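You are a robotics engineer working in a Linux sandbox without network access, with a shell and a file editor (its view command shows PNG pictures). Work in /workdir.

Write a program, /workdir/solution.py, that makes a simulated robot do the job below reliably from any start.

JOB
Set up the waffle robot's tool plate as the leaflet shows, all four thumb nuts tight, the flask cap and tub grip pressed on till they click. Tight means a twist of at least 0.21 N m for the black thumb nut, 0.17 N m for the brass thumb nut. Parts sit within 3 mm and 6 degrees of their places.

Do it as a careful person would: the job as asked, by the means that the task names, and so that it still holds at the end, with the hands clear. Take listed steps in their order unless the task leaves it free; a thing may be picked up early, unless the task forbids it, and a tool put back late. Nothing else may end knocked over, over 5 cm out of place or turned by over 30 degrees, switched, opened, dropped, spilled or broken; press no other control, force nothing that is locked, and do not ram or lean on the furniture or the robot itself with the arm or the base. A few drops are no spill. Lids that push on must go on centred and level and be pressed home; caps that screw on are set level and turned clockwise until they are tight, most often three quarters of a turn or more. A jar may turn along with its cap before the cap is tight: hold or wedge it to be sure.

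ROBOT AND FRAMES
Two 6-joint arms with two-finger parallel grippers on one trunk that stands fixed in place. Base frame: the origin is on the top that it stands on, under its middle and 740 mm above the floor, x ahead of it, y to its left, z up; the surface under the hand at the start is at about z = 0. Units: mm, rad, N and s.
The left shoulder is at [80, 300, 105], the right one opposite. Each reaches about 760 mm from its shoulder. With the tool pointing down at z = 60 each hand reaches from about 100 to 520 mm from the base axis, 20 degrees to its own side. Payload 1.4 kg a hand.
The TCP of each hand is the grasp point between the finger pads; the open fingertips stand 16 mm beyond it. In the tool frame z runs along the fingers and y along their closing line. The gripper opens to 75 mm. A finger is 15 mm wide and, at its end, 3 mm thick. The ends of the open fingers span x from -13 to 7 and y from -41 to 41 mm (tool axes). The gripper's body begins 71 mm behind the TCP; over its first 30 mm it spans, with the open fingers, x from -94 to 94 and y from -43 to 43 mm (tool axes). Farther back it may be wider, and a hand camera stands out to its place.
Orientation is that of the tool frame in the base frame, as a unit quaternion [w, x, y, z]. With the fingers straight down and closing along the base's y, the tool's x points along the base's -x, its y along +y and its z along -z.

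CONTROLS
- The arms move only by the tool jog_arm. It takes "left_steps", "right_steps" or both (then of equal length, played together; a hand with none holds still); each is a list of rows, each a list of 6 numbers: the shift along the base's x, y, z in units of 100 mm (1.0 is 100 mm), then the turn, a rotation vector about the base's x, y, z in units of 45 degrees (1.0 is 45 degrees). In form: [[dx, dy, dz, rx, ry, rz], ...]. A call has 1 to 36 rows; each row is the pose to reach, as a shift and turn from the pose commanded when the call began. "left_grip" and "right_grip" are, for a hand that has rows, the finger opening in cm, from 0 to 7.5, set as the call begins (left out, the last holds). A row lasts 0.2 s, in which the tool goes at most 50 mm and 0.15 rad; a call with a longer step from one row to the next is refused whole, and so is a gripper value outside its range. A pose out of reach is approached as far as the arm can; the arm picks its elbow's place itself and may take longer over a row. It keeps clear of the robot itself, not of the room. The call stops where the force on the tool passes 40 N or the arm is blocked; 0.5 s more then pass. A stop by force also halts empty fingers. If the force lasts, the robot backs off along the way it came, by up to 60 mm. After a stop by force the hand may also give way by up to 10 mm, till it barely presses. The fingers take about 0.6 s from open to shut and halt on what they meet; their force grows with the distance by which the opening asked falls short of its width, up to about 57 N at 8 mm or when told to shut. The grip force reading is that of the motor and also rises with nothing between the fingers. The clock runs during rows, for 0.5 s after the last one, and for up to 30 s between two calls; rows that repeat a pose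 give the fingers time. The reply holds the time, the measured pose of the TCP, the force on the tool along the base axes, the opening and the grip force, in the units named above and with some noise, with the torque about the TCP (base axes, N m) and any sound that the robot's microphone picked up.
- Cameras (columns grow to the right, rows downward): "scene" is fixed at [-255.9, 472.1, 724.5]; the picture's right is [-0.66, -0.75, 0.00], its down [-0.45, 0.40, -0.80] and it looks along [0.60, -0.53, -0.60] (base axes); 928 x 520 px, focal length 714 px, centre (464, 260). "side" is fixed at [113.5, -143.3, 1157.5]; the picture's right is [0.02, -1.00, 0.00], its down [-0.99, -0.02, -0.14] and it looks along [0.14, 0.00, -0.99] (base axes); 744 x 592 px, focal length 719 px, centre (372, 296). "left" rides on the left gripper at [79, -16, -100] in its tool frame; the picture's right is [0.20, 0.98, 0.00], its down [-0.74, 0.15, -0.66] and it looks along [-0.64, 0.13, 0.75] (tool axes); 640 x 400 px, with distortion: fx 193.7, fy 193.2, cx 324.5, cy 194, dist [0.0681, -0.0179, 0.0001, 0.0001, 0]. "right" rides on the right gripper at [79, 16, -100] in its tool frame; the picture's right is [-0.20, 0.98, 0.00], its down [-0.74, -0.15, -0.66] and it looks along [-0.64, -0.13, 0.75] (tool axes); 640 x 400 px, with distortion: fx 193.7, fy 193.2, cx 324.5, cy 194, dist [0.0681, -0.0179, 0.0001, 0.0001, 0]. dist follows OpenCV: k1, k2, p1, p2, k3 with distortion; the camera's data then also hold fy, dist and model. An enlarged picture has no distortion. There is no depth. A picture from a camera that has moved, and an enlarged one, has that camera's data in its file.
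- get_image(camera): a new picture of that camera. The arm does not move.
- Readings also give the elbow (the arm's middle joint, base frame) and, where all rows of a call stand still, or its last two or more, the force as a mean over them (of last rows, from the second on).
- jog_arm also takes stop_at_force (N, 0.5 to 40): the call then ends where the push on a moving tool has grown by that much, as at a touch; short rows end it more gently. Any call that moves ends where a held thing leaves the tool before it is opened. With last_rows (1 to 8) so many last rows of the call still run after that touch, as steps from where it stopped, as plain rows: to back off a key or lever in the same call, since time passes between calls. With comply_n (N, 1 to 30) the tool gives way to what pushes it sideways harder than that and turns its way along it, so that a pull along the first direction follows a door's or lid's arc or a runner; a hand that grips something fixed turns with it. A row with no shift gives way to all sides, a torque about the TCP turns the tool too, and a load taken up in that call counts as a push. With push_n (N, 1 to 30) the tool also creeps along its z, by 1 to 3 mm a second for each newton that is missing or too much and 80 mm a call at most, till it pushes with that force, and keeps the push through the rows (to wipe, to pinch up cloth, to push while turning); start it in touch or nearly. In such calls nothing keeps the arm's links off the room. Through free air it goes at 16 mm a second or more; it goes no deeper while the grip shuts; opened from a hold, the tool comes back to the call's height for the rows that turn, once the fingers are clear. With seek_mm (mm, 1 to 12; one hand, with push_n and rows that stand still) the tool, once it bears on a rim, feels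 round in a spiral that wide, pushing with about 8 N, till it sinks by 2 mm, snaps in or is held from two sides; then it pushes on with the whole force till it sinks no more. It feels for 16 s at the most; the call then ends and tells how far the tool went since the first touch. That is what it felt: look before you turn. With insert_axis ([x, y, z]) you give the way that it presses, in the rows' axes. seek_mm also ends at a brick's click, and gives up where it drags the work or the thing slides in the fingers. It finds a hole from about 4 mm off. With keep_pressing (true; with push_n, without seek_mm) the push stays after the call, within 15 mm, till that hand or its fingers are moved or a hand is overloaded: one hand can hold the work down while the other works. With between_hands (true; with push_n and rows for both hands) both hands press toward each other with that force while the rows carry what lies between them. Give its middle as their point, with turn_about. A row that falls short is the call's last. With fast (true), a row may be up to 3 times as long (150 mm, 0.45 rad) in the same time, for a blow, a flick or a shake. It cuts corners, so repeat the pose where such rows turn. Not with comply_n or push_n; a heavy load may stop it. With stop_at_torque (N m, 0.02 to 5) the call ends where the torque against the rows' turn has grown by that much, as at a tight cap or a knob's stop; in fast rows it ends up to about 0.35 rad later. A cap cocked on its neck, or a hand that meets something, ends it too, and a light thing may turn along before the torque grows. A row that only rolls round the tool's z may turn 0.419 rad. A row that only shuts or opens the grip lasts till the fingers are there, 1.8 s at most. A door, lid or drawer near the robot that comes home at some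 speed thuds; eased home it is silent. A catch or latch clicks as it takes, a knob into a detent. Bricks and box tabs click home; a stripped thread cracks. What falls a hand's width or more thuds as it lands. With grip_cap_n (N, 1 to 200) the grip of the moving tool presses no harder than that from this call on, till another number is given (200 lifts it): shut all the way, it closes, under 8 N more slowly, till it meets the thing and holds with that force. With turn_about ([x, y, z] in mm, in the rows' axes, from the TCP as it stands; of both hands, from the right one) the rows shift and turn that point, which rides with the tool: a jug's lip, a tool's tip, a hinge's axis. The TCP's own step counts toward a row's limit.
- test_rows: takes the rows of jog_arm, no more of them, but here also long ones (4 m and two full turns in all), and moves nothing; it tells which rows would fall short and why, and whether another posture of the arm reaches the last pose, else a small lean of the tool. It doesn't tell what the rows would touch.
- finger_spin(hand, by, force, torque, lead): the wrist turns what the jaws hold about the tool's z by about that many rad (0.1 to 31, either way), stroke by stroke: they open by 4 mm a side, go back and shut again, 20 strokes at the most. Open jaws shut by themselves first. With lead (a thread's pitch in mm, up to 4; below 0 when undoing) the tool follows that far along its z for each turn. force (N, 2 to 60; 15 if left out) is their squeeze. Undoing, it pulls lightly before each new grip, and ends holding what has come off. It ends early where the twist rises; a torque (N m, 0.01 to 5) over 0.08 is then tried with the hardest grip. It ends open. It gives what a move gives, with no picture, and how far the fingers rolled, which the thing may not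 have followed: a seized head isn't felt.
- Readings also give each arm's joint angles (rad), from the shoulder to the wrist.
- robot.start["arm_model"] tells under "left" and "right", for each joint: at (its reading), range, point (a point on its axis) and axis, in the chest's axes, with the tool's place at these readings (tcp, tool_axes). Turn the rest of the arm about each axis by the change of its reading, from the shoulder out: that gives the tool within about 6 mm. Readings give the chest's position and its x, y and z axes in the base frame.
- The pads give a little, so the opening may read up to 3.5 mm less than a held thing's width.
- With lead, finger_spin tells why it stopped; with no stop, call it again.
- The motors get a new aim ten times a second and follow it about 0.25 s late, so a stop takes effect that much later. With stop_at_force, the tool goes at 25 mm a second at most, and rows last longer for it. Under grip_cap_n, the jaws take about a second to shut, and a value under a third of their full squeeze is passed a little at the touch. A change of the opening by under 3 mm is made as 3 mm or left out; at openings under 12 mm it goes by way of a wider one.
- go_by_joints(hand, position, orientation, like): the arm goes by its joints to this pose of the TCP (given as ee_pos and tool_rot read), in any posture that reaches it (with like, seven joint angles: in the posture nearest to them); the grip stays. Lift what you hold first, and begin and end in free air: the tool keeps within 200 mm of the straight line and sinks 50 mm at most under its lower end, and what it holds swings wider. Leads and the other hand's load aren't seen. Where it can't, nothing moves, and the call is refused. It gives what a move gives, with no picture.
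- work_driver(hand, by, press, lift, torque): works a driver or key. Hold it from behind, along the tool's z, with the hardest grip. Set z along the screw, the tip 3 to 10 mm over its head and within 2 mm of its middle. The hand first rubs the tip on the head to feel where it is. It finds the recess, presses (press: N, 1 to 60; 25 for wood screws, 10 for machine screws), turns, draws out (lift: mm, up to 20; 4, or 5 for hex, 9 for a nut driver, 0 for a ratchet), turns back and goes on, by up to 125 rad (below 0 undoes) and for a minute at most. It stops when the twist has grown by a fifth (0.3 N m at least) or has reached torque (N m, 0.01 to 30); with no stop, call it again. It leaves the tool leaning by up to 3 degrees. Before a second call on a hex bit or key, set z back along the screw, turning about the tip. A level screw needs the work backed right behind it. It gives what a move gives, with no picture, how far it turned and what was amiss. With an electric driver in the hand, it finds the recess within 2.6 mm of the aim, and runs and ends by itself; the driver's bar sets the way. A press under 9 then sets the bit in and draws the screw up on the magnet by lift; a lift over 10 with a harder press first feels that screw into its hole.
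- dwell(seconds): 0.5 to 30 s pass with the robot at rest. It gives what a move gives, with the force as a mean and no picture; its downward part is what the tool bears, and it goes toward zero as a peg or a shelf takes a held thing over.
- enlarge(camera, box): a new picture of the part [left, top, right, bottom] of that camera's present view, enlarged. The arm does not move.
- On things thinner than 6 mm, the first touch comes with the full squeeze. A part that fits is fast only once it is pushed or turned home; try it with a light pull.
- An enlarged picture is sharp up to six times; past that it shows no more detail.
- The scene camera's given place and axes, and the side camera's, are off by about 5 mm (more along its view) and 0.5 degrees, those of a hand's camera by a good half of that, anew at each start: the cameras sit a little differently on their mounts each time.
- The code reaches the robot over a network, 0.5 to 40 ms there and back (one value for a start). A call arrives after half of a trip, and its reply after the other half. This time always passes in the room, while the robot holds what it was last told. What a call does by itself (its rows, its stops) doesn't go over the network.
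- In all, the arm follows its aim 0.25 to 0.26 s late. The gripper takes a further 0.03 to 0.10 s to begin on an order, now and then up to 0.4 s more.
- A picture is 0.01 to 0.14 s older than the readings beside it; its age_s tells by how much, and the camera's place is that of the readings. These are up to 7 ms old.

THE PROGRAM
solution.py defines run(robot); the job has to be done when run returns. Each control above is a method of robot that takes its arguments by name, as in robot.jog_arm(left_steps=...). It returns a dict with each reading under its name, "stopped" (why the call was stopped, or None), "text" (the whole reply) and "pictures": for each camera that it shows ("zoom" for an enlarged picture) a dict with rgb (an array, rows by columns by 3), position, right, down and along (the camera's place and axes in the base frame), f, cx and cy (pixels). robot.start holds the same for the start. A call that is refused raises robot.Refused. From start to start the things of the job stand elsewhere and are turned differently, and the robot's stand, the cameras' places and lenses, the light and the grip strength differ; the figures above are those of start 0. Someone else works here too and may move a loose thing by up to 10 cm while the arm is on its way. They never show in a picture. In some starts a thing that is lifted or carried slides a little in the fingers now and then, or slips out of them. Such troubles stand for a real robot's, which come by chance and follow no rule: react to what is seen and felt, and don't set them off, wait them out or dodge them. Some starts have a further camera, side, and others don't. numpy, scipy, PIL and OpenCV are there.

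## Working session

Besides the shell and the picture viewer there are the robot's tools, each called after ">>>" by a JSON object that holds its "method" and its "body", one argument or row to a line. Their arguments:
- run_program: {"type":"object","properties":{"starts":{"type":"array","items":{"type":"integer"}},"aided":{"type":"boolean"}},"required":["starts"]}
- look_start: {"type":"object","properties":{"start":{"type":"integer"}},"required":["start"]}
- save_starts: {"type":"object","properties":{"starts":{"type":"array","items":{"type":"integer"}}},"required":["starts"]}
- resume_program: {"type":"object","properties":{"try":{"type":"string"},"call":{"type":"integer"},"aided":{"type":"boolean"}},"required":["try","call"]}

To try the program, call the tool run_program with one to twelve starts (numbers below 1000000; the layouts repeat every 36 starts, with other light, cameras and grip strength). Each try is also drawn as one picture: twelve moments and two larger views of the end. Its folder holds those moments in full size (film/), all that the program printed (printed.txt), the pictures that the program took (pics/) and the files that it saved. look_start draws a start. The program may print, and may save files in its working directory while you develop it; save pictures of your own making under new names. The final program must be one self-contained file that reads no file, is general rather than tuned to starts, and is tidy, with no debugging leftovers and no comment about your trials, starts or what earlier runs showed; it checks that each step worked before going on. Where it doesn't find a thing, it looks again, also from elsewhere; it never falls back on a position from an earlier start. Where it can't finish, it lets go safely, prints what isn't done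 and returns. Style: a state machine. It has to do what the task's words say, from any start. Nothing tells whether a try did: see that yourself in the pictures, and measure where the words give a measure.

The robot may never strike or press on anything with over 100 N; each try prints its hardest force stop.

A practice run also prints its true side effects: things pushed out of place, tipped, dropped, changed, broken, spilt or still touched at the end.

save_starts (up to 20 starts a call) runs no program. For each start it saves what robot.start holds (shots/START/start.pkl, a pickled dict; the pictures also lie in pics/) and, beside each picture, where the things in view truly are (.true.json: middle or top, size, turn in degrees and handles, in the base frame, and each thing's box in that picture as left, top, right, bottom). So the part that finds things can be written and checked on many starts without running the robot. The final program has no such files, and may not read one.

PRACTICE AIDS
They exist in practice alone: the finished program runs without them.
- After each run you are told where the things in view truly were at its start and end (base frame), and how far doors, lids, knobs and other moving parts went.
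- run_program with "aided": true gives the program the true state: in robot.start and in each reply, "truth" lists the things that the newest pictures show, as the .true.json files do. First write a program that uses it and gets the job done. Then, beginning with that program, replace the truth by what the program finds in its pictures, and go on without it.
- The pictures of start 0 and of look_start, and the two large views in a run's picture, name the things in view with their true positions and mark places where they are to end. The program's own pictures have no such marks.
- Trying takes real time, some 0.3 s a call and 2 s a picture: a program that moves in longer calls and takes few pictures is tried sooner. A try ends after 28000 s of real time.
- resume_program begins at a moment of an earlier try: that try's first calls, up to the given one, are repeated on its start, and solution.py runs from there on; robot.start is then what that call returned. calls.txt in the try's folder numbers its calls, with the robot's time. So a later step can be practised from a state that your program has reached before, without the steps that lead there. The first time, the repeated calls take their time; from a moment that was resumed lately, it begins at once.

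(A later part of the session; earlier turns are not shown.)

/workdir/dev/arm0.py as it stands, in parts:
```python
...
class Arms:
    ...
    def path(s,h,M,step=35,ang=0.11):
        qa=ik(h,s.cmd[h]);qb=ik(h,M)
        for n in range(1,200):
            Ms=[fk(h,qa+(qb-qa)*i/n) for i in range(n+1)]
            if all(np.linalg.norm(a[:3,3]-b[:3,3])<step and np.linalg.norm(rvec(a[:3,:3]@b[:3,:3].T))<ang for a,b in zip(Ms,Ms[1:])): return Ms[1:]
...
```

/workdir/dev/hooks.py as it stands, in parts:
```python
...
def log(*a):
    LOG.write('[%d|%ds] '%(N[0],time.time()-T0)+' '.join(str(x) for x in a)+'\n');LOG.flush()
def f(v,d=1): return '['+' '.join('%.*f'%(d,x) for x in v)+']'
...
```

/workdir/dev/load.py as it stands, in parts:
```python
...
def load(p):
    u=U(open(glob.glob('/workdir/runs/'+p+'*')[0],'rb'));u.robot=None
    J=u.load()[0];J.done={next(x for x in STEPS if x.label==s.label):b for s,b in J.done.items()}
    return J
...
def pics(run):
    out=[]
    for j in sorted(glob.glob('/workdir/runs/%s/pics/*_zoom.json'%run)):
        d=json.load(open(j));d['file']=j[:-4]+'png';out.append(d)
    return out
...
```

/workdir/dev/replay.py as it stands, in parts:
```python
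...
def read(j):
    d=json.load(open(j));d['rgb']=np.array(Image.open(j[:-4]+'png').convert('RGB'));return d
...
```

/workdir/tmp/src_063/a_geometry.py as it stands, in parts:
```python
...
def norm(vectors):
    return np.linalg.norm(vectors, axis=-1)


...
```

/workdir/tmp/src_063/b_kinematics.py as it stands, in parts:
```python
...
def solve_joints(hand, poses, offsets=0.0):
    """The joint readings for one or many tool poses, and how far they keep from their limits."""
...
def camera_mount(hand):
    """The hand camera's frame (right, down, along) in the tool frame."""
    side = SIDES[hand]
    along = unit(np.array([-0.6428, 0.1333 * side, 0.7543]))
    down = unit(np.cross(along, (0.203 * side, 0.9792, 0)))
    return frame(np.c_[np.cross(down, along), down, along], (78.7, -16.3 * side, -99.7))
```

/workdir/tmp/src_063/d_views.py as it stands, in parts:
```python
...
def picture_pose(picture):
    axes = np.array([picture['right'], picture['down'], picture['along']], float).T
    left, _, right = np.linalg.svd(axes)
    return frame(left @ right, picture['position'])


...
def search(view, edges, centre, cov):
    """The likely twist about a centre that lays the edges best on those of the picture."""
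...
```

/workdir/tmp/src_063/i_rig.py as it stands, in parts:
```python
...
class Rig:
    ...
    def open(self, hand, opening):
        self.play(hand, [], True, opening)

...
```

```bash
cd /workdir && cat src/e_parts.py; cat tmp/skw.py; for r in runs/063_*; do echo $r; grep -A14 -E "APPROACH skewer.*final" $r/log.txt >/dev/null; awk '/APPROACH/{s=($3=="skewer"||$3=="clamp");n=$3} s&&/INSERT|RELEASE|CHECK|RESEAT|PUT_BACK/{print n,$0}' $r/log.txt | sed 's/\[[0-9]*|[0-9]*s\]//' | tr '\n' ';' | cut -c1-900; echo; done
```

```text
from d_views import *

# ------------------------------------------------------------------------------------- parts

UPRIGHT = np.eye(4)


def lowest(shape, pose):
    return apply(pose, np.vstack(shape.solids))[:, 2].min()


@dataclass
class Pinch:
    """A place where two faces of a part can be taken between the fingers."""
    centre: tuple
    axis: np.ndarray
    width: float
    depth: float  # how far the fingertips best reach beyond the centre
    cost: float = 0.0


@dataclass(eq=False)
class Kind:
    name: str
    shape: Shape
    colour: str = 'grey'
    core: tuple = ()  # width, length, bottom and top of the plain piece by which it is spotted
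    pinches: tuple = ()
    count: int = 1
    folds: int = 1  # how many times it looks the same in a turn; 0 if it is round
    fixed: bool = False
    support: float = 0.5  # the share of its edges that a picture must show
    squeeze: float = 200.0  # the most that the fingers may press on it (N)
    play: float = 0.0  # how far it can shift in its seat
    reversible: bool = False  # it looks much the same turned end for end
    plain: float = 0.75  # the share of its edges that a close picture usually shows at least
    tips: tuple = ((X, 0),)  # the ways it may lie on the table, the usual one first
    tumbles: tuple = ()  # further ways in which it may lie after a fall

    def doubt(self, pose, deviations):
        """The covariance of a twist of such a part. A round one's turn about its axis is left out."""
        root = np.diag(deviations)
        if not self.folds:
            root[3:] -= 0.99 * np.outer(pose[:3, 2], pose[:3, 2]) @ root[3:]
        return root @ root.T

    @cached_property
    def rests(self):
        tipped = [turn(axis, degrees * DEG) for axis, degrees in self.tips + self.tumbles]
        return [shift(z=-lowest(self.shape, each)) @ each for each in tipped]

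    @cached_property
    def symmetries(self):
        count = self.folds or 24
        return np.array([turn(Z, 2 * np.pi * i / count) for i in range(count)])

    @cached_property
    def stances(self):
        """Each of its rests in each of its symmetries."""
        return np.concatenate([rest @ self.symmetries for rest in self.rests])

    def stance_index(self, pose):
        return (self.stances[:, 2, :3] @ pose[2, :3]).argmax()

    def upright(self, pose):
        """The direction that would be straight up if a part at this pose did not lean."""
        return pose[:3, :3] @ self.stances[self.stance_index(pose), 2, :3]

    def levelled(self, pose):
        up = self.upright(pose)
        lean = unit(np.cross(up, Z)) * np.arccos(min(up[2], 1))
        return about(apply(pose, self.shape.middle), np.r_[0, 0, 0, lean]) @ pose

    def reversals(self, pose):
        """The poses in which such a part is turned end for end in the same place."""
        turned = [pose @ about(Z * np.mean(self.core[2:]), np.r_[0, 0, 0, np.pi * axis])
                  for axis in ((X, Y, Z) if self.folds == 1 else (Y,))]
        overturns = any(rest[2, 2] < -0.9 for rest in self.rests)
        return [each for each in turned if each[2, 2] > -0.7 or overturns]

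    def rest_index(self, pose):
        """In which of its ways such a part lies."""
        return next((i for i, rest in enumerate(self.rests) if self.same_side_up(pose, rest)), 0)

    def same_side_up(self, pose, other):
        return ((pose @ self.symmetries)[:, 2, :3] @ other[2, :3]).max() > 0.8

    def mismatch(self, pose, other):
        """How far apart two poses of such a part are: their middles, and their turn."""
        turns = norm(rotvec(pose[:3, :3].T @ (other @ self.symmetries)[:, :3, :3]))
        if not self.folds:
            turns = np.arccos(np.clip(pose[:3, 2] @ other[:3, 2], -1, 1))
        return norm(apply(pose, self.shape.middle) - apply(other, self.shape.middle)), turns.min()

    def evidence(self, edges, support):
        """How much it speaks for such a part if this share of so many edges is seen."""
        return edges * (support - 0.6 * self.plain)

    def sits(self, pose, goal, height=0.0):
        """Whether such a part is at its goal, or at most so high over it."""
        error = (pose - goal)[:3, 3]
        aligned = self.mismatch(pose, goal)[1] < 4.5 * DEG
        return aligned and norm(error[:2]) < 2.5 and -3 < error[2] < height + 1.8


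def tab_pinch(kind):
    return Pinch((0, HOLE_Y[kind] + 11, 6), X, 30, 4)


OVER = ((X, 90), (X, 180))
KINDS = {kind.name: kind for kind in (
    Kind('plate', plate_shape(), 'grey', (350, 200, 0, 12), fixed=True),
    Kind('leaflet', leaflet_shape(), fixed=True),
    Kind('stand', stand_shape(), 'grey', (46, 46, 0, 52), folds=4, fixed=True),
    Kind('cradle', mount_shape('cradle'), 'blue', (58, 130, 0, 16),
         (Pinch((0, -45, 9), X, 58, 6), Pinch((0, -10, 9), X, 58, 6, 1),
          Pinch((0, 40, 9), X, 58, 6, 4), tab_pinch('cradle'))),
    Kind('holder', mount_shape('holder'), 'red', (58, 58, 0, 36),
         (tab_pinch('holder'), Pinch((0, -5, 22), X, 58, 10, 0.5), Pinch((0, 0, 24), Y, 58, 9, 2))),
    Kind('dock', mount_shape('dock'), 'black', (70, 54, 0, 12),
         (tab_pinch('dock'), Pinch((25, 0, 7), Y, 54, 4, 3), Pinch((-25, 0, 7), Y, 54, 4, 3)),
         plain=0.6),
    Kind('nut', nut_shape(28, 19, 8.7), 'black', (28, 28, 5, 16),
         (Pinch((0, 0, 10.5), X, 28, 7), Pinch((0, 0, 8), X, 28, 4, 3)),
         count=3, folds=0, support=0.45, plain=0.65, tumbles=OVER),
    Kind('body', fork_body_shape(), 'grey', (60, 44, 0, 16),
         (Pinch((0, 0, 13), X, 60, 3.5), Pinch((0, 0, 13), Y, 44, 3.5), Pinch((0, 0, 8), X, 60, 5),
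          Pinch((0, 0, 8), Y, 44, 5)), folds=2, play=1, tumbles=((X, 90), (Y, 90))),
    Kind('skewer', skewer_shape(), 'white', (12, 36, 0, 12),
         (Pinch((0, 0, 9.5), X, 12, 2), Pinch((0, 9, 9.5), X, 12, 2),
          Pinch((0, -9, 9.5), X, 12, 2, 0.5), Pinch((0, 0, 7), X, 12, 4),
          Pinch((0, -15, 7), X, 12, 4, 3)), count=2, play=1),
    Kind('clamp', clamp_shape(), 'grey', (60, 36, 0, 16),
         (Pinch((0, 0, 9), X, 60, 6), Pinch((0, 0, 9), Y, 36, 6)), folds=2, play=1,
         tumbles=(*OVER, (Y, 90))),
    Kind('brass', nut_shape(24, 18, 6.6), 'yellow', (24, 24, 5, 16),
         (Pinch((0, 0, 10.5), X, 24, 7), Pinch((0, 0, 8), X, 24, 4, 3)), folds=0, tumbles=OVER),
    Kind('tub', tub_shape(), 'white', (50, 122, 0, 36),
         (Pinch((0, 10, 30), X, 50, 12), Pinch((0, 47, 26), X, 50, 10),
          Pinch((0, -30, 30), X, 50, 12, 2), Pinch((0, 48, 28), Y, 26, 6, 4)),
         support=0.45, plain=0.6, play=1),
    Kind('flask', flask_shape(), 'white', (46, 46, 14, 26), (Pinch((0, 0, 68), X, 21, 12),),
         folds=0, support=0.45, plain=0.65, play=1.3, tumbles=((X, 101),)),
    Kind('grip', grip_shape(), 'grey', (32, 22, 0, 27),
         (Pinch((0, 0, 13.5), X, 32, 8), Pinch((0, 0, 13.5), X, 32, 2, 1),
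          Pinch((0, 0, 13.5), Y, 22, 8), Pinch((0, 0, 13.5), Z, 27, 6, 1)),
         folds=2, reversible=True, plain=0.7, play=1, tips=((X, 90), (X, 0)), tumbles=((X, 180), (Y, 90))),
    Kind('cap', cap_shape(), 'yellow', (29, 29, 0, 18),
         (Pinch((0, 0, 10), X, 29, 7), Pinch((0, 0, 7), X, 29, 5, 3)), folds=0, play=1.3, tumbles=OVER),
    Kind('brush', brush_shape(), 'green', (30, 30, 48, 72),
         (Pinch((0, 0, 61), X, 30, 9), Pinch((0, 0, 56), X, 30, 6, 3)), folds=0, tumbles=((X, 88), (X, 180))),
    Kind('pull', pull_shape(), 'corded', (51, 37, 0, 32),
         (Pinch((0, 0, 18), Y, 37, 11), Pinch((0, 0, 18), X, 51, 11), Pinch((0, 0, 24), Y, 37, 9, 3),
          Pinch((0, 0, 24), X, 51, 9, 3), Pinch((0, 0, 16), Z, 31.5, 9, 1)),
         folds=2, support=0.45, plain=0.7, tumbles=(*OVER, (Y, 90))),
)}
OPEN_FINGERS = Kind('fingers', open_fingers_shape(), fixed=True, support=0.6)


@dataclass(eq=False)
class Step:
    """One part's place in the leaflet."""
    label: str
    part: str
    base: str  # the part that it sits on
    seat: tuple  # where it ends, in that part's frame
    travel: float  # how far above its seat it first meets anything
    bearing: float = 0.0  # how far above its seat it comes to rest by its own weight
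    lead: float = 0.0  # the pitch of a nut's thread
    twist: float = 0.0  # at which a nut is tight (N m)
    clicks: bool = False
    heel: float = 0.0  # how far behind its origin the end lies that is to go in first
    pins: tuple = ()  # the fitted parts that cannot leave their places once it is done


def leaflet_steps():
    names = {'cradle': 'tub cradle', 'holder': 'flask holder', 'dock': 'fork dock'}
    for part, name in names.items():
        seat = (STUD_X[part], STUD_Y - HOLE_Y[part], PLATE_TOP)
        yield Step(name, part, 'plate', seat, 22, pins=(part,))
    for part, name in names.items():
        seat = (STUD_X[part], STUD_Y, 22)
        yield Step(f'black nut of the {name}', 'nut', 'plate', seat, 12, 7, 1.25, 0.21, pins=('nut',))
    yield Step('fork body', 'body', 'dock', (0, 0, 4), 8)
    yield Step('left skewer', 'skewer', 'body', (-19, 0, 10), 6, heel=18)
    yield Step('right skewer', 'skewer', 'body', (19, 0, 10), 6, heel=18)
    yield Step('fork clamp', 'clamp', 'body', (0, 0, 19.5), 25.5, pins=('skewer',))
    yield Step('brass nut', 'brass', 'body', (0, 0, 35.5), 9.5, 5.5, 1.0, 0.17, pins=('clamp', 'brass'))
    yield Step('batter tub', 'tub', 'cradle', (0, 0, 4), 12)
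    yield Step('flask', 'flask', 'holder', (0, 0, 4), 32)
    yield Step('tub grip', 'grip', 'tub', (0, 50, 36), 10, 4, clicks=True)
    yield Step('flask cap', 'cap', 'flask', (0, 0, 79.5), 12.5, 3.5, clicks=True)
    yield Step('oil brush', 'brush', 'plate', (*TUBE, 16), 48)
    yield Step('pull block', 'pull', 'plate', (*PULL_PINS, PLATE_TOP), 14)


STEPS = list(leaflet_steps())
import glob,re,os,sys
for p in sorted(glob.glob('/workdir/runs/0[45][0-9]_*/log.txt')):
    cur=None;out=[]
    for l in open(p):
        m=re.search(r'APPROACH (\w+) (\w+)',l)
        if m: cur=m[1]
        if cur=='skewer' and ' RELEASE ' in l and '[' in l.split('RELEASE')[1]: rel=re.findall(r'\[([^\]]*)\]',l.split('RELEASE')[1])[0]
        if ' CHECK ' in l and cur in('skewer','clamp','brass'):
            v=l.split('CHECK')[1].strip();s='%s %s'%(cur[0],v) if cur=='skewer' else '%s z%s a%s'%(cur[0],v.split(']')[0].split()[-1],v.split(']')[1].strip())
            if not out or out[-1]!=s: out.append(s)
        if 'RESEAT' in l: out.append('RESEAT')
    if out: print(p.split('/')[-2],' | '.join(out)[:230])
runs/063_start149
skewer  INSERT [0.2 -0.5 8.6][0.3 -0.2 -0.1];skewer  RELEASE [-0.0 0.3 -0.5][-0.2 0.2 -0.2];skewer  CHECK [-0.6 -0.3 -0.1] 0.4;skewer  INSERT [0.1 0.1 8.0][-0.0 0.1 0.1];skewer  RELEASE [1.5 0.7 -1.2][0.1 -0.4 0.0];skewer  CHECK [0.7 -0.1 0.9] 0.7;clamp  INSERT [0.4 0.1 26.7][0.0 0.1 -0.0];clamp  RELEASE [-0.6 0.0 -1.2][-0.0 -0.0 -0.1];clamp  CHECK [-0.1 0.4 -0.3] 0.3;

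runs/063_start183
skewer  INSERT [-0.2 -0.7 8.4][-0.1 -0.5 -0.0];skewer  RELEASE [-0.7 -0.3 0.6][0.2 0.5 0.0];skewer  CHECK [-0.5 0.3 0.0] 1.1;skewer  INSERT [-1.1 0.8 8.1][-0.0 0.0 -0.0];skewer  RELEASE [1.0 0.3 -0.9][0.2 -0.8 -0.3];skewer  CHECK [-0.6 -0.4 -0.1] 0.5;clamp  INSERT [-0.2 0.4 27.0][0.0 0.1 -0.1];clamp  RELEASE [-0.2 -0.4 -1.4][-0.2 0.1 -0.0];clamp  CHECK [-0.3 -0.5 -0.7] 0.4;

runs/063_start184
skewer  INSERT [0.5 0.1 7.9][0.3 -0.1 0.2];skewer  RELEASE [1.4 -0.7 -0.0][0.1 -0.7 -0.2];skewer  CHECK [-0.2 0.3 -0.1] 0.6;skewer  RELEASE [0.4 0.7 0.5][0.1 -0.1 0.0];skewer  INSERT [0.3 0.0 7.3][0.0 -0.1 0.1];skewer  RELEASE [0.0 -0.9 -1.5][-0.2 -0.1 0.3];skewer  CHECK [-0.6 -0.4 -0.3] 0.5;clamp  INSERT [-0.2 -0.7 27.6][-0.4 0.1 0.0];clamp  RELEASE [-0.6 -0.6 -0.8][0.0 0.1 0.2];clamp  CHECK [-0.4 -0.4 -0.4] 0.4;

runs/063_start185
skewer  INSERT [0.8 -0.0 8.7][0.2 -0.2 -0.1];skewer  RELEASE [0.2 0.5 -0.8][0.2 -0.3 -0.0];skewer  CHECK [-0.6 -0.0 -0.2] 0.1;skewer  INSERT [0.3 0.6 8.0][0.0 0.1 -0.1];skewer  RELEASE [0.7 0.5 -1.0][-0.2 -0.7 -0.2];skewer  CHECK [0.6 -0.2 0.5] 0.3;clamp  INSERT [-0.5 0.6 27.8][0.0 -0.1 -0.0];clamp  RELEASE [0.4 -0.5 -1.8][-0.3 -0.2 -0.0];clamp  CHECK [0.2 -0.5 -0.4] 0.2;

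runs/063_start187
skewer  INSERT [-0.8 0.1 8.1][-0.1 -0.0 0.1];skewer  RELEASE [0.5 0.4 -1.4][-0.4 -0.3 -0.3];skewer  CHECK [-0.5 0.4 -0.3] 0.6;skewer  INSERT [-0.2 -0.6 7.9][-0.2 0.2 0.0];skewer  RELEASE [1.4 -0.4 -0.4][0.1 -0.2 -0.1];skewer  CHECK [-0.1 0.1 -0.0] 0.5;clamp  INSERT [-0.1 -0.3 28.2][0.1 0.1 0.0];clamp  RELEASE [-0.4 -0.4 -0.5][0.3 0.2 0.0];clamp  CHECK [-0.1 -0.2 -0.2] 0.4;

runs/063_start189
skewer  PUT_BACK ;skewer  RELEASE [-177.4 81.1 54.6][-11.3 9.5 177.6];skewer  INSERT [1.3 0.4 8.2][0.1 -0.1 0.1];skewer  RELEASE [1.3 0.3 1.2][-0.4 -0.4 0.3];skewer  CHECK [0.4 -0.4 2.3] 2.5;skewer  CHECK [0.4 -0.4 2.3] 2.5;

runs/063_start190
skewer  INSERT [0.5 0.2 7.9][0.4 -0.3 -0.2];skewer  RELEASE [0.1 0.6 -0.1][-0.2 -0.4 -0.3];skewer  CHECK [-0.6 -0.1 -0.1] 0.6;skewer  INSERT [5.7 -5.1 7.3][-1.3 -1.3 -0.1];skewer  RELEASE [-1.8 -0.4 0.8][-0.1 0.4 0.1];skewer  CHECK [-1.2 0.1 -1.0] 1.9;clamp  INSERT [0.5 -0.5 28.2][0.2 -0.0 0.3];clamp  RELEASE [-1.0 -0.6 0.7][-0.1 0.4 0.0];clamp  CHECK [-0.2 -0.2 0.5] 3.3;clamp  RESEAT ;clamp  RELEASE [0.1 0.3 1.3][0.0 -0.0 -0.1];skewer  INSERT [0.4 0.6 7.0][0.3 0.0 0.2];skewer  RELEASE [0.6 0.6 -0.5][0.2 -0.3 0.1];skewer  CHECK [0.0 -0.1 0.5] 0.2;skewer  INSERT [0.0 -0.4 7.8][-0.2 0.1 0.3];skewer  RELEASE [1.1 0.6 -1.4][0.2 -0.8 0.3];skewer  CHECK [0.1 -0.4 0.4] 0.6;clamp  INSERT [-0.1 -0.0 30.2][0.1 0.2 0.1];clamp  RELEASE [0.2 0.1 -1.6][-0.2 -0.0 0.0];clamp  CHECK [-0.2 0.1 -0.5] 0.4;

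runs/063_start191
skewer  RELEASE [0.2 0.5 0.6][0.0 -0.2 0.2];skewer  INSERT [0.2 0.6 8.0][0.1 -0.1 -0.2];skewer  RELEASE [1.1 0.9 -0.9][-0.1 -0.6 0.2];skewer  CHECK [-0.5 0.0 -0.1] 0.3;skewer  INSERT [0.2 -0.1 6.8][0.1 0.0 0.0];skewer  RELEASE [1.4 0.3 0.1][-0.1 -0.9 0.2];skewer  CHECK [0.5 -0.5 2.3] 2.5;skewer  INSERT [0.7 0.1 8.6][-0.1 -0.0 0.1];skewer  INSERT [0.3 -0.0 6.6][-0.3 -0.1 0.3];skewer  RELEASE [0.3 -0.9 -0.5][-0.1 -0.0 -0.1];skewer  CHECK [-0.5 0.2 -0.2] 0.3;clamp  INSERT [0.4 -0.2 27.5][-0.3 -0.2 -0.3];clamp  RELEASE [-0.5 0.1 -1.4][0.0 -0.1 -0.2];clamp  CHECK [-0.3 -0.1 -0.5] 0.3;

runs/063_start193
skewer  INSERT [-0.0 -0.7 8.3][0.2 -0.1 -0.2];skewer  RELEASE [-0.5 -0.3 0.4][-0.2 -0.3 0.2];skewer  CHECK [-0.4 0.4 0.3] 0.7;skewer  INSERT [-0.2 -0.6 6.9][0.1 -0.0 -0.0];skewer  RELEASE [0.5 0.3 0.1][-0.1 0.1 0.0];skewer  CHECK [-0.6 0.2 0.1] 0.4;clamp  INSERT [0.5 0.4 27.4][0.1 -0.3 0.2];clamp  RELEASE [-0.4 1.2 0.9][0.4 0.1 0.1];clamp  CHECK [-0.2 0.7 -0.2] 0.4;

runs/063_start194
skewer  PUT_BACK ;skewer  RELEASE [465.9 -10.8 -0.0][-2.0 2.9 -147.3];skewer  INSERT [-0.2 0.3 7.8][0.0 0.2 0.2];skewer  INSERT [0.7 0.0 8.4][0.1 0.0 0.1];skewer  RELEASE [0.2 -0.5 -1.5][-0.2 -0.2 -0.3];skewer  CHECK [0.3 0.4 -0.3] 1.2;skewer  PUT_BACK ;skewer  RELEASE [526.6 309.7 0.9][0.3 1.5 -116.1];skewer  INSERT [-0.4 0.6 6.9][0.0 0.1 0.5];skewer  RELEASE [1.7 0.8 0.1][0.2 -0.7 0.1];skewer  CHECK [-0.1 -0.2 -0.1] 0.4;clamp  INSERT [0.5 0.7 28.7][0.0 0.0 0.0];clamp  RELEASE [-0.4 0.6 -1.2][-0.1 -0.3 0.0];clamp  CHECK [-0.4 0.2 -0.4] 0.3;
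```

```bash
cd /workdir && grep -n "def fork_body_shape" -A32 src/c_shapes.py; awk '/APPROACH/{s=($3=="skewer")} s' runs/063_start191/log.txt | grep -v test_rows | grep -A7 INSERT | cut -c1-170 | head -44; awk '/APPROACH/{s=($3=="skewer")} s' runs/063_start190/log.txt | grep -v test_rows | grep -B22 -A7 "INSERT .5.7" | cut -c1-170
```

```text
214:def fork_body_shape():
215-    shape = Shape()
216-    shape.block(0, 0, 60, 44, 0, 10, 2, rings=('foot',))
217-    shape.block(0, 0, 25, 44, 10, 16, 0.3, rings=('top',), corners=())
218-    for i in (1, -1):
219-        shape.block(27.75 * i, 0, 4.5, 44, 10, 16, 0.3, rings=('top',), corners=((i, 1), (i, -1)))
220-        for j in (1, -1):
221-            shape.block(19 * i, 20.25 * j, 15, 3.5, 10, 13, 0.1, rings=('top',), corners=(),
222-                        keep=lambda x, y: abs(abs(x) - 19) < 6.5)
223-    shape.pin(0, 0, 6, 16, 45, 1)
224-    return shape
225-
226-
227-def skewer_shape():
228-    shape = Shape()
229-    shape.block(0, 0, 12, 36, 0, 12)
230-    shape.wire(grid([0], np.arange(19.5, 92, 3), [6]), Y, 1.5)
231-    shape.solid(0, 62, 2.4, 88, 4.8, 7.2)
232-    return shape
233-
234-
235-def clamp_shape():
236-    shape = Shape()
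237-    shape.block(0, 0, 60, 36, 0, 16, 2.5, rings=('top',))
238-    shape.ring(0, 0, 60, 36, 2.5, 0, 'foot', keep=lambda x, y: abs(abs(x) - 19) > 7)
239-    shape.disc(0, 0, 6.8, 16, 'rim')
240-    shape.disc(0, 0, 6.8, 0, 'mouth')
241-    for x in (19, -19):
242-        shape.ring(x, 0, 13, 36, 0.1, 0, 'mouth', keep=lambda x, y: abs(y) < 17.5)
243-    return shape
244-
245-
246-def nut_shape(diameter, collar, bore):
[546|1225s] INSERT [0.2 0.6 8.0][0.1 -0.1 -0.2]
[547|1228s]     jog_ar l 20 [-1.6 -0.1 -9.1]  -> [303.7 -3.3 50.7] F [-5 6 2] M [0.04 -0.16 0.01] gap 11.0 51.5   t736
[547|1228s]       at [2.5 0.5 0.7]
[548|1229s]     jog_ar l 1 [2.5 -0.0 -0.5]  -> [304.6 -2.9 50.5] F [-5 3 2] M [0.01 -0.15 0.07] gap 11.0 51.8   t737
[548|1229s]       at [0.9 0.9 1.0]
[548|1229s] RELEASE [1.1 0.9 -0.9][-0.1 -0.6 0.2]
[549|1230s]     jog_ar l 1 [0.0 0.0 0.0] {'left_grip': 1.7} -> [304.5 -2.0 51.3] F [-1 0 0] M [0.05 -0.02 0.00] gap 17.0 0.0   t739
[550|1231s]     jog_ar l 4 [1.1 2.2 31.7]  -> [305.9 -1.5 78.4] F [-1 0 -2] M [-0.03 -0.04 0.00] gap 17.0 0.0   t740
--
[570|1247s] INSERT [0.2 -0.1 6.8][0.1 0.0 0.0]
[571|1251s]     jog_ar l 20 [-3.2 0.9 -9.6]  -> [303.9 -42.4 52.1] F [-3 4 3] M [0.02 -0.20 0.05] gap 11.0 51.9   t763
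[571|1251s]       at [2.4 0.0 1.7]
[572|1252s]     jog_ar l 1 [2.3 -0.0 -0.5]  -> [304.8 -42.1 51.9] F [-4 4 8] M [0.08 -0.20 0.03] gap 11.0 52.2   t763
[572|1252s]       at [1.0 0.4 2.0]
[572|1252s] RELEASE [1.4 0.3 0.1][-0.1 -0.9 0.2]
[573|1253s]     jog_ar l 1 [0.0 0.0 0.0] {'left_grip': 1.7} -> [304.6 -42.8 50.9] F [0 0 5] M [0.09 -0.07 0.02] gap 17.0 0.0   t764
[574|1254s]     jog_ar l 4 [1.2 0.0 29.0]  -> [305.3 -42.5 75.8] F [-3 3 -1] M [-0.02 -0.01 0.00] gap 17.0 0.0   t766
--
[595|1273s] INSERT [0.7 0.1 8.6][-0.1 -0.0 0.1]
[596|1277s]     jog_ar r 20 [-3.0 -1.0 -9.0]  -> [312.7 -50.9 59.6] F [-1 -3 9] M [-0.02 -0.25 -0.01] gap 10.8 51.7   t793
[596|1277s]       at [-0.7 -1.2 5.8]
[597|1278s]     jog_ar r 3 [4.0 0.0 -1.2]  -> [313.9 -50.7 59.1] F [-2 -2 9] M [-0.03 -0.28 -0.03] gap 10.8 52.1   t795
[597|1278s]       at [-2.1 -1.1 5.9]
[597|1278s] ALIGN 
[598|1279s]     jog_ar r 1 [-1.2 -0.3 9.8]  -> [314.5 -51.1 62.3] F [-3 -3 -1] M [0.04 0.00 -0.01] gap 10.8 51.8   t795
[598|1279s]       at [-1.5 -1.4 -0.4]
--
[603|1284s] INSERT [0.3 -0.0 6.6][-0.3 -0.1 0.3]
[604|1288s]     jog_ar r 20 [-2.7 -0.6 -9.1]  -> [315.3 -50.2 54.2] F [-5 -4 2] M [-0.01 -0.14 0.01] gap 10.8 52.1   t802
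[604|1288s]       at [2.1 -0.9 0.9]
[605|1289s]     jog_ar r 1 [2.6 0.1 -0.5]  -> [316.1 -50.2 54.2] F [-4 -4 4] M [0.01 -0.17 -0.04] gap 10.8 52.0   t803
[605|1289s]       at [0.4 -0.9 1.5]
[605|1289s] RELEASE [0.3 -0.9 -0.5][-0.1 -0.0 -0.1]
[606|1289s]     jog_ar r 1 [0.0 0.0 0.0] {'right_grip': 1.7} -> [315.8 -49.9 53.3] F [-3 -3 -1] M [-0.04 0.01 0.02] gap 16.8 0.0   t804
[607|1290s]     jog_ar r 4 [0.5 -0.6 28.9]  -> [316.5 -50.1 80.0] F [-1 -0 -2] M [-0.02 -0.04 0.02] gap 16.8 0.0   t805
[408|985s]     jog_ar l 2 [0.8 0.3 9.5]  -> [170.5 164.5 31.7] F [-1 1 -2] M [0.00 -0.01 0.03] gap 10.7 58.8   t620
[408|985s]       at [1.2 -0.8 -0.2]
[409|987s]   view 107 left skewer 0.96
[409|987s]       held err [-129.3 243.2 -17.9][-0.8 -0.6 -81.1] slide [0.2 -0.0 0.0][0.3 -0.7 0.1]
[409|987s] CARRY 
[410|996s]     jog_ar l 24 [135.7 -228.7 37.7]  -> [313.7 -73.3 69.9] F [-6 7 -3] M [-0.35 -0.33 -0.02] gap 10.7 58.5   t626
[410|996s]       at [6.6 -9.1 0.1]
[411|998s]   view 108 left body 0.92 holder 0.98 dock 0.84 skewer 0.97 plate 1.00 skewer 0.98
[411|998s]       held err [8.8 -9.7 14.8][-2.3 -2.2 -0.1] slide [0.3 -0.0 -0.1][0.2 -0.8 0.1]
[411|998s] ALIGN 
[412|1000s]     jog_ar l 2 [-2.9 2.1 -9.6]  -> [307.2 -66.4 59.7] F [-6 7 -2] M [-0.25 -0.18 -0.03] gap 10.7 59.5   t627
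[412|1000s]       at [1.3 -2.2 -1.4]
[413|1001s]   view 109 left body 0.91 dock 0.81 holder 1.00 skewer 0.99 plate 1.00 skewer 0.97
[413|1001s]       held err [-0.0 -1.4 5.5][-0.1 -0.2 0.1] slide [0.2 0.0 -0.0][0.2 -0.8 -0.0]
[414|1003s]     jog_ar l 1 [3.0 -1.8 1.5]  -> [310.8 -68.4 60.6] F [1 -1 0] M [-0.20 -0.16 0.02] gap 10.7 59.3   t628
[414|1003s]       at [3.0 -3.1 -1.3]
[415|1004s]   view 110 left body 0.94 dock 0.82 holder 1.00 skewer 0.99 plate 1.00 skewer 0.98
[415|1004s]       held err [3.5 -5.0 6.2][-1.1 -0.8 0.1] slide [0.2 -0.0 -0.1][0.4 -0.8 0.0]
[416|1006s]     jog_ar l 1 [0.5 2.6 0.3]  -> [312.6 -68.5 61.8] F [-8 8 -3] M [-0.32 -0.26 -0.03] gap 10.7 58.4   t629
[416|1006s]       at [4.9 -4.9 0.1]
[417|1008s]   view 111 left dock 0.86 body 0.93 holder 1.00 skewer 0.99 plate 1.00 skewer 0.96
[417|1008s]       held err [5.7 -5.1 7.3][-1.3 -1.3 -0.1] slide [0.3 -0.1 -0.1][0.5 -0.8 0.0]
[417|1008s] INSERT [5.7 -5.1 7.3][-1.3 -1.3 -0.1]
[418|1016s]     jog_ar l 21 [-4.1 -1.3 -10.5]  -> [302.3 -62.9 57.2] F [-7 8 5] M [-0.28 -0.40 0.03] gap 10.7 58.8   t634
[418|1016s]       at [-2.3 1.0 5.3]
[419|1020s]     jog_ar l 3 [4.0 0.0 -1.3]  -> [305.3 -64.0 53.8] F [5 -6 6] M [0.11 0.14 -0.03] gap 10.7 59.0   t635
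[419|1020s]       at [-1.7 -0.2 2.6]
[419|1020s] RELEASE [-1.8 -0.4 0.8][-0.1 0.4 0.1]
[420|1020s]     jog_ar l 1 [0.0 0.0 0.0] {'left_grip': 1.7} -> [305.9 -63.6 51.9] F [-4 6 -1] M [-0.09 -0.01 -0.01] gap 16.6 0.2   t636
[421|1022s]     jog_ar l 4 [-1.7 -0.3 32.2]  -> [316.0 -73.9 79.8] F [-3 4 -4] M [-0.45 -0.46 0.01] gap 16.6 0.2   t637
```

```bash
cd /workdir && cat > tmp/q.py <<'EOF'
import sys; sys.path[:0]=['/workdir/src','/workdir/dev']
from load import *
for p in sorted(glob.glob('/workdir/runs/063_start190/s*_choose.pkl')):
    J=load(p[len('/workdir/runs/'):-4]);s=J.rig.servos['left']
    print(p[-16:],f(s.trails[:,0]/DEG,2),f(s.trails[:,1]/DEG,2),f(J.world.joints['left']/DEG,0))
EOF
python3 tmp/q.py; grep -n "APPROACH" runs/063_start190/log.txt | cut -c1-120; grep -A3 -E "^ *41[0-6] " runs/063_start190/calls.txt | cut -c1-300 | head -30
```

```text
s0067_choose.pkl [0.20 -0.06 -0.09 0.09 0.19 0.36] [0.05 0.10 0.10 0.13 0.24 0.07] [60 -8 -18 -8 -1 -0]
s0094_choose.pkl [0.20 -0.06 -0.09 0.09 0.19 0.36] [0.05 0.10 0.10 0.13 0.24 0.07] [60 -8 -18 -8 -1 -0]
s0123_choose.pkl [0.04 0.16 -0.24 -0.03 0.56 -0.03] [0.03 0.15 0.10 0.20 0.21 0.11] [-74 38 -23 -22 1 -108]
s0148_choose.pkl [0.09 -0.33 0.35 -0.38 0.01 0.09] [0.02 0.16 0.09 0.15 0.25 0.11] [-58 26 -4 -29 -0 56]
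s0171_choose.pkl [0.10 -0.03 0.31 -0.18 -0.40 -0.00] [0.02 0.16 0.09 0.15 0.24 0.11] [60 -8 -18 -8 1 0]
s0211_choose.pkl [0.10 -0.03 0.31 -0.18 -0.40 -0.00] [0.02 0.16 0.09 0.15 0.24 0.11] [60 -9 -18 -8 0 -0]
s0234_choose.pkl [0.10 -0.03 0.31 -0.18 -0.40 -0.00] [0.02 0.16 0.09 0.15 0.24 0.11] [60 -9 -18 -8 0 -0]
s0276_choose.pkl [0.10 -0.03 0.31 -0.18 -0.40 -0.00] [0.02 0.16 0.09 0.15 0.24 0.11] [60 -9 -18 -8 0 -0]
s0302_choose.pkl [-0.04 0.11 0.09 -0.12 0.23 0.27] [0.02 0.18 0.07 0.14 0.22 0.14] [-72 19 2 -27 1 -94]
s0346_choose.pkl [-0.05 0.24 -0.56 0.44 0.25 -0.54] [0.02 0.18 0.07 0.15 0.21 0.16] [-58 21 1 -28 -0 81]
s0370_choose.pkl [-0.46 0.43 -0.30 -0.09 0.24 -0.48] [0.02 0.18 0.07 0.14 0.21 0.16] [60 -8 -18 -7 -0 -0]
s0394_choose.pkl [-0.08 0.03 -0.18 0.08 0.03 -0.98] [0.02 0.18 0.04 0.13 0.21 0.15] [-48 33 -18 -20 -2 46]
s0422_choose.pkl [-0.03 0.37 -0.91 1.20 0.16 -0.65] [0.01 0.18 0.00 0.15 0.20 0.16] [-49 48 -43 -9 -8 47]
s0470_choose.pkl [-0.14 -0.27 0.15 -0.15 0.21 -0.47] [0.01 0.17 0.02 0.23 0.21 0.14] [14 -14 44 -36 1 -9]
s0493_choose.pkl [0.17 0.03 -0.15 0.26 -0.09 -1.04] [0.01 0.17 0.03 0.24 0.21 0.14] [-72 14 14 -38 21 -111]
s0518_choose.pkl [0.09 -0.14 0.30 -0.33 0.22 -0.88] [0.01 0.16 0.05 0.24 0.20 0.14] [-70 24 -2 -30 12 -112]
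s0544_choose.pkl [-0.02 0.12 -0.13 0.06 0.16 -0.81] [0.01 0.15 0.06 0.26 0.20 0.15] [-51 33 -19 -20 0 49]
s0568_choose.pkl [0.05 0.39 -0.93 0.66 0.10 -0.78] [0.01 0.16 0.05 0.24 0.20 0.15] [-50 26 -14 -18 0 94]
s0620_choose.pkl [-0.17 0.29 -0.57 0.08 0.41 -0.51] [0.01 0.15 0.05 0.24 0.20 0.15] [-50 31 -21 -16 -0 70]
s0662_choose.pkl [-0.37 -0.45 0.52 -0.61 0.29 -0.57] [0.01 0.15 0.05 0.24 0.20 0.15] [60 -7 -19 -7 0 0]
s0690_choose.pkl [-0.37 -0.45 0.52 -0.61 0.29 -0.57] [0.01 0.15 0.05 0.24 0.20 0.15] [60 -7 -19 -7 0 0]
s0711_choose.pkl [-0.37 -0.45 0.52 -0.61 0.29 -0.57] [0.01 0.15 0.05 0.24 0.20 0.15] [60 -7 -19 -7 0 0]
s0732_choose.pkl [-0.37 -0.45 0.52 -0.61 0.29 -0.57] [0.01 0.15 0.05 0.24 0.20 0.15] [60 -7 -19 -7 0 -0]
s0759_choose.pkl [-0.37 -0.45 0.52 -0.61 0.29 -0.57] [0.01 0.15 0.05 0.24 0.20 0.15] [60 -7 -19 -7 0 0]
s0785_choose.pkl [-0.37 -0.45 0.52 -0.61 0.29 -0.57] [0.01 0.15 0.05 0.24 0.20 0.15] [60 -7 -19 -7 0 0]
s0813_choose.pkl [-0.37 -0.45 0.52 -0.61 0.29 -0.57] [0.01 0.15 0.05 0.24 0.20 0.15] [60 -7 -19 -7 0 0]
s0840_choose.pkl [-0.37 -0.45 0.52 -0.61 0.29 -0.57] [0.01 0.15 0.05 0.24 0.20 0.15] [60 -7 -19 -7 0 0]
s0863_choose.pkl [-0.52 -0.46 0.60 -0.36 0.77 0.25] [0.01 0.15 0.05 0.24 0.20 0.15] [60 -8 -18 -7 -0 -1]
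33:[69|158s] APPROACH cradle right w30+14 tilt 0 skew 0 at [376 -407 -0] -> final
86:[97|190s] APPROACH holder left w30+14 tilt 0 skew 0 at [318 212 -0] -> final
139:[125|224s] APPROACH dock left w30+14 tilt 0 skew 0 at [301 63 0] -> final
188:[151|270s] APPROACH nut right w28+14 tilt 0 skew 0 at [128 -2 0] -> final
307:[213|430s] APPROACH nut right w28+14 tilt 0 skew 0 at [444 -16 -0] -> final
434:[279|598s] APPROACH nut left w28+14 tilt 0 skew 0 at [481 90 -0] -> final
569:[349|826s] APPROACH body right w60+14 tilt 0 skew 0 at [104 156 0] -> final
614:[373|905s] APPROACH skewer left w12+14 tilt 0 skew 0 at [407 77 0] -> final
657:[396|965s] APPROACH skewer left w12+14 tilt -9 skew 0 at [169 201 0] -> final
710:[424|1025s] APPROACH clamp left w60+14 tilt 0 skew 0 at [338 323 -0] -> final
759:[450|1081s] APPROACH clamp left w60+14 tilt -3 skew 0 at [299 -24 36] -> [223 348 0]
798:[472|1129s] APPROACH skewer left w12+14 tilt -20 skew 0 at [298 -5 26] -> final
841:[495|1158s] APPROACH skewer left w12+14 tilt -6 skew 0 at [297 -43 27] -> final
888:[520|1185s] APPROACH clamp left w60+14 tilt 0 skew 0 at [223 348 0] -> final
937:[546|1211s] APPROACH brass left w24+14 tilt 0 skew 0 at [144 -65 0] -> final
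1086:[623|1337s] APPROACH tub right w50+14 tilt 0 skew 0 at [304 -629 0] -> final
1173:[664|1378s] APPROACH flask right w21+14 tilt -9 skew 0 at [484 -571 -0] -> final
1227:[692|1408s] APPROACH grip right w27+14 tilt 19 skew 0 at [559 -428 11] -> [395 -392 11]
1264:[713|1427s] APPROACH grip right w32+14 tilt 49 skew 0 at [396 -393 11] -> [186 -433 0]
1301:[734|1449s] APPROACH grip right w32+14 tilt 0 skew 0 at [186 -432 -0] -> final
1353:[761|1474s] APPROACH cap right w29+14 tilt -1 skew 0 at [475 -278 0] -> final
1402:[787|1504s] APPROACH brush right w30+14 tilt -10 skew 0 at [444 -80 0] -> final
1456:[815|1530s] APPROACH pull right w37+14 tilt 0 skew 0 at [506 -360 0] -> final
410 626.0 s jog_arm
411 626.0 s enlarge
412 627.3 s jog_arm
413 627.3 s enlarge
414 628.2 s jog_arm
415 628.2 s enlarge
416 629.1 s jog_arm
417 629.2 s enlarge
418 634.1 s jog_arm
419 635.2 s jog_arm
```

```bash
cd /workdir && cat > tmp/q.py <<'EOF'
import sys; sys.path[:0]=['/workdir/src','/workdir/dev']
from load import *
for d in pics('063_start190'):
    T=picture_pose(d)@inv(camera_mount('left'))
    if norm(T[:3,3]-(310,-68,62))<25: print(d['file'][-14:],f(T[:3,3]),f(solve_joints('left',T)[0]/DEG))
EOF
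python3 tmp/q.py; cat > tmp/q2.py <<'EOF'
import glob,re,numpy as np
# free-air moves with a large miss
for p in sorted(glob.glob('/workdir/runs/06[0-3]_*/log.txt')):
    L=open(p).read().split('\n');st=''
    for i,l in enumerate(L):
        m=re.match(r'\[\d+\|\d+s\] ([A-Z_]+) ',l)
        if m: st=m[1]
        m=re.search(r'jog_ar (\w) .*-> (\[[^\]]*\]) F \[([^\]]*)\] M \[([^\]]*)\]',l)
        if m and st in('CARRY','APPROACH','REACH_NUT') and ' at [' in L[i+1]:
            a=np.array(re.search(r'at \[([^\]]*)\]',L[i+1])[1].split(),float);M=np.array(m[4].split(),float)
            if np.linalg.norm(M[:2])>0.33: print(p.split('/')[-2],l.split('|')[0],st,m[1],m[2],m[3],'M',m[4],'at',a)
EOF
python3 tmp/q2.py | head -40
```

```text
s/455_zoom.png [314.6 -73.3 69.7] [-48.7 49.7 -42.6 -8.8 -8.0 46.6]
s/457_zoom.png [308.6 -66.9 59.5] [-48.7 50.0 -40.4 -8.6 -8.2 46.7]
s/459_zoom.png [311.7 -68.4 60.6] [-48.5 50.2 -41.2 -8.7 -8.3 46.7]
s/461_zoom.png [313.3 -68.6 61.6] [-48.5 50.2 -41.5 -8.8 -7.9 46.5]
s/467_zoom.png [316.9 -74.1 79.9] [-48.5 48.7 -43.1 -8.7 -8.1 46.7]
061_start153 [392 CARRY r [334.0 -434.0 30.3] -2 0 6 M 0.24 -0.27 0.01 at [2.4 0.8 4.7]
062_start182 [479 CARRY l [296.9 -141.2 99.3] -3 8 -4 M -0.30 -0.17 -0.01 at [ 2.9 -5.6  2.1]
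063_start190 [410 CARRY l [313.7 -73.3 69.9] -6 7 -3 M -0.35 -0.33 -0.02 at [ 6.6 -9.1  0.1]
063_start190 [451 APPROACH l [306.5 -56.1 125.1] -6 6 -6 M -0.37 -0.34 0.04 at [  8.2 -10.2  -1.4]
```

```bash
cd /workdir && cat > tmp/q.py <<'EOF'
import sys; sys.path[:0]=['/workdir/src','/workdir/dev']
from load import *
for run in ['063_start190','062_start182']:
  out=[]
  for d in pics(run):
    if d['f']>0 and d.get('position') is not None:
      for h in SIDES:
        T=picture_pose(d)@inv(camera_mount(h));j,sp=solve_joints(h,T)
        if d.get('camera',h)==h or h in str(d.get('of','')): out.append((h,d['file'][-13:-9],j/DEG))
  print(run,list(d.keys()))
  seen=None
  for h,n,j in out:
    if h=='left' and j[3]>-13 and -90<j[0]<90 and abs(j[4])<25 and j[3]<0 and (seen is None or abs(seen-j).max()>3): print(h,n,f(j));seen=j
EOF
python3 tmp/q.py | head -70
```

```text
063_start190 ['position', 'right', 'down', 'along', 'f', 'cx', 'cy', 'age_s', 'file']
left /028 [-25.1 0.4 -10.1 -5.7 -19.7 90.7]
left /035 [-15.1 10.2 -20.3 -6.1 20.0 -89.6]
left /041 [29.8 -0.1 -10.0 -5.7 20.4 -90.4]
left /048 [-5.4 -13.6 -0.3 -5.9 0.6 0.8]
left /065 [-57.9 56.9 -76.2 -4.5 8.8 134.8]
left /072 [-71.8 63.3 -76.2 -12.2 -5.1 106.4]
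left /203 [-71.0 60.6 -58.8 -1.2 -3.3 -163.2]
left /221 [-71.1 59.4 -55.4 -3.8 -3.3 -163.4]
left /231 [-71.2 62.0 -60.1 -1.4 -3.5 -162.0]
left /248 [-37.8 50.2 -39.5 -8.7 -2.6 163.5]
left /251 [-37.8 50.9 -36.6 -12.0 -2.2 163.4]
left /319 [-33.7 41.8 -43.0 -8.9 0.0 -104.0]
left /394 [-61.8 -11.2 25.8 -10.6 -0.3 23.5]
left /406 [-49.5 43.4 -30.6 -12.3 -3.1 27.0]
left /413 [-49.5 44.2 -33.7 -9.3 -3.3 27.1]
left /443 [-59.8 -10.2 25.4 -11.9 3.7 -22.7]
left /455 [-48.7 49.7 -42.6 -8.8 -8.0 46.6]
left /499 [-49.7 39.5 -38.7 -7.3 -3.1 48.7]
left /681 [-71.9 79.1 -76.2 -0.5 -1.1 103.3]
left /720 [-61.2 75.0 -76.2 -8.2 -4.5 127.3]
left /729 [-60.5 34.1 -28.7 -13.0 1.3 -172.7]
left /832 [-59.2 42.8 -43.7 -0.0 -2.8 -173.9]
left /845 [-42.0 53.9 -55.2 -6.8 -3.5 153.2]
left /847 [-42.1 52.6 -48.4 -12.3 -3.3 153.2]
left /881 [-57.6 79.0 -76.2 -0.1 -0.7 -33.3]
left /899 [-64.1 19.8 -23.6 -9.5 15.4 -172.2]
left /907 [-60.2 35.2 -42.6 -6.5 -0.1 0.4]
062_start182 ['position', 'right', 'down', 'along', 'f', 'cx', 'cy', 'age_s', 'file']
left /030 [-25.2 -0.4 -8.9 -6.1 -20.0 90.8]
left /037 [-15.2 9.7 -20.0 -5.9 19.6 -89.6]
left /044 [30.3 -0.5 -9.6 -6.6 20.2 -91.0]
left /050 [-5.0 -14.1 -0.1 -5.4 -0.1 0.4]
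left /067 [-57.9 56.8 -76.2 -4.7 9.1 134.2]
left /074 [-71.7 63.5 -76.2 -12.4 -5.4 107.1]
left /085 [-79.2 77.4 -76.2 -1.2 -1.2 36.4]
left /129 [-72.2 69.8 -76.2 -0.5 17.9 51.0]
left /142 [-48.9 19.9 -8.5 -10.2 1.6 -2.7]
left /251 [-54.1 76.8 -76.2 -0.0 -1.0 -70.5]
left /279 [-71.7 62.5 -62.5 -0.2 -0.8 -162.8]
left /417 [-66.4 46.6 -39.9 -11.2 -0.2 -110.5]
left /451 [-74.7 -17.7 28.5 -8.4 -0.2 179.3]
left /487 [-75.1 -18.0 28.6 -8.7 0.0 -180.0]
left /513 [-13.6 41.3 -42.1 -7.0 -0.3 24.9]
left /524 [-66.4 48.7 -48.5 -5.1 -0.7 -110.6]
left /527 [-66.3 46.6 -43.0 -5.6 -0.9 -110.6]
left /560 [-58.6 42.9 -36.5 -5.1 -1.7 174.1]
left /566 [-59.0 43.7 -40.7 -2.5 -0.9 175.1]
left /569 [-60.3 42.3 -38.0 -4.2 -1.2 -169.5]
left /573 [-60.4 41.2 -30.5 -10.5 -0.2 -169.3]
left /618 [-57.3 44.1 -40.1 -3.9 -1.2 155.1]
left /635 [-64.7 24.1 3.2 -12.4 -13.0 -160.9]
left /640 [-64.6 23.6 -0.1 -7.6 -13.7 -161.0]
left /646 [-70.1 21.6 -10.9 -10.3 -2.0 26.4]
left /674 [-85.6 76.6 -76.2 -0.4 -1.5 -114.3]
left /702 [-56.1 76.2 -76.2 -0.5 -1.3 80.1]
left /781 [-42.2 67.0 -66.3 -0.2 -0.6 157.9]
left /803 [-63.6 76.4 -76.2 -0.0 -1.1 119.1]
left /835 [-69.8 79.1 -76.2 -2.6 -1.4 99.8]
left /858 [-60.7 34.5 -40.9 -6.3 0.5 0.7]
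```

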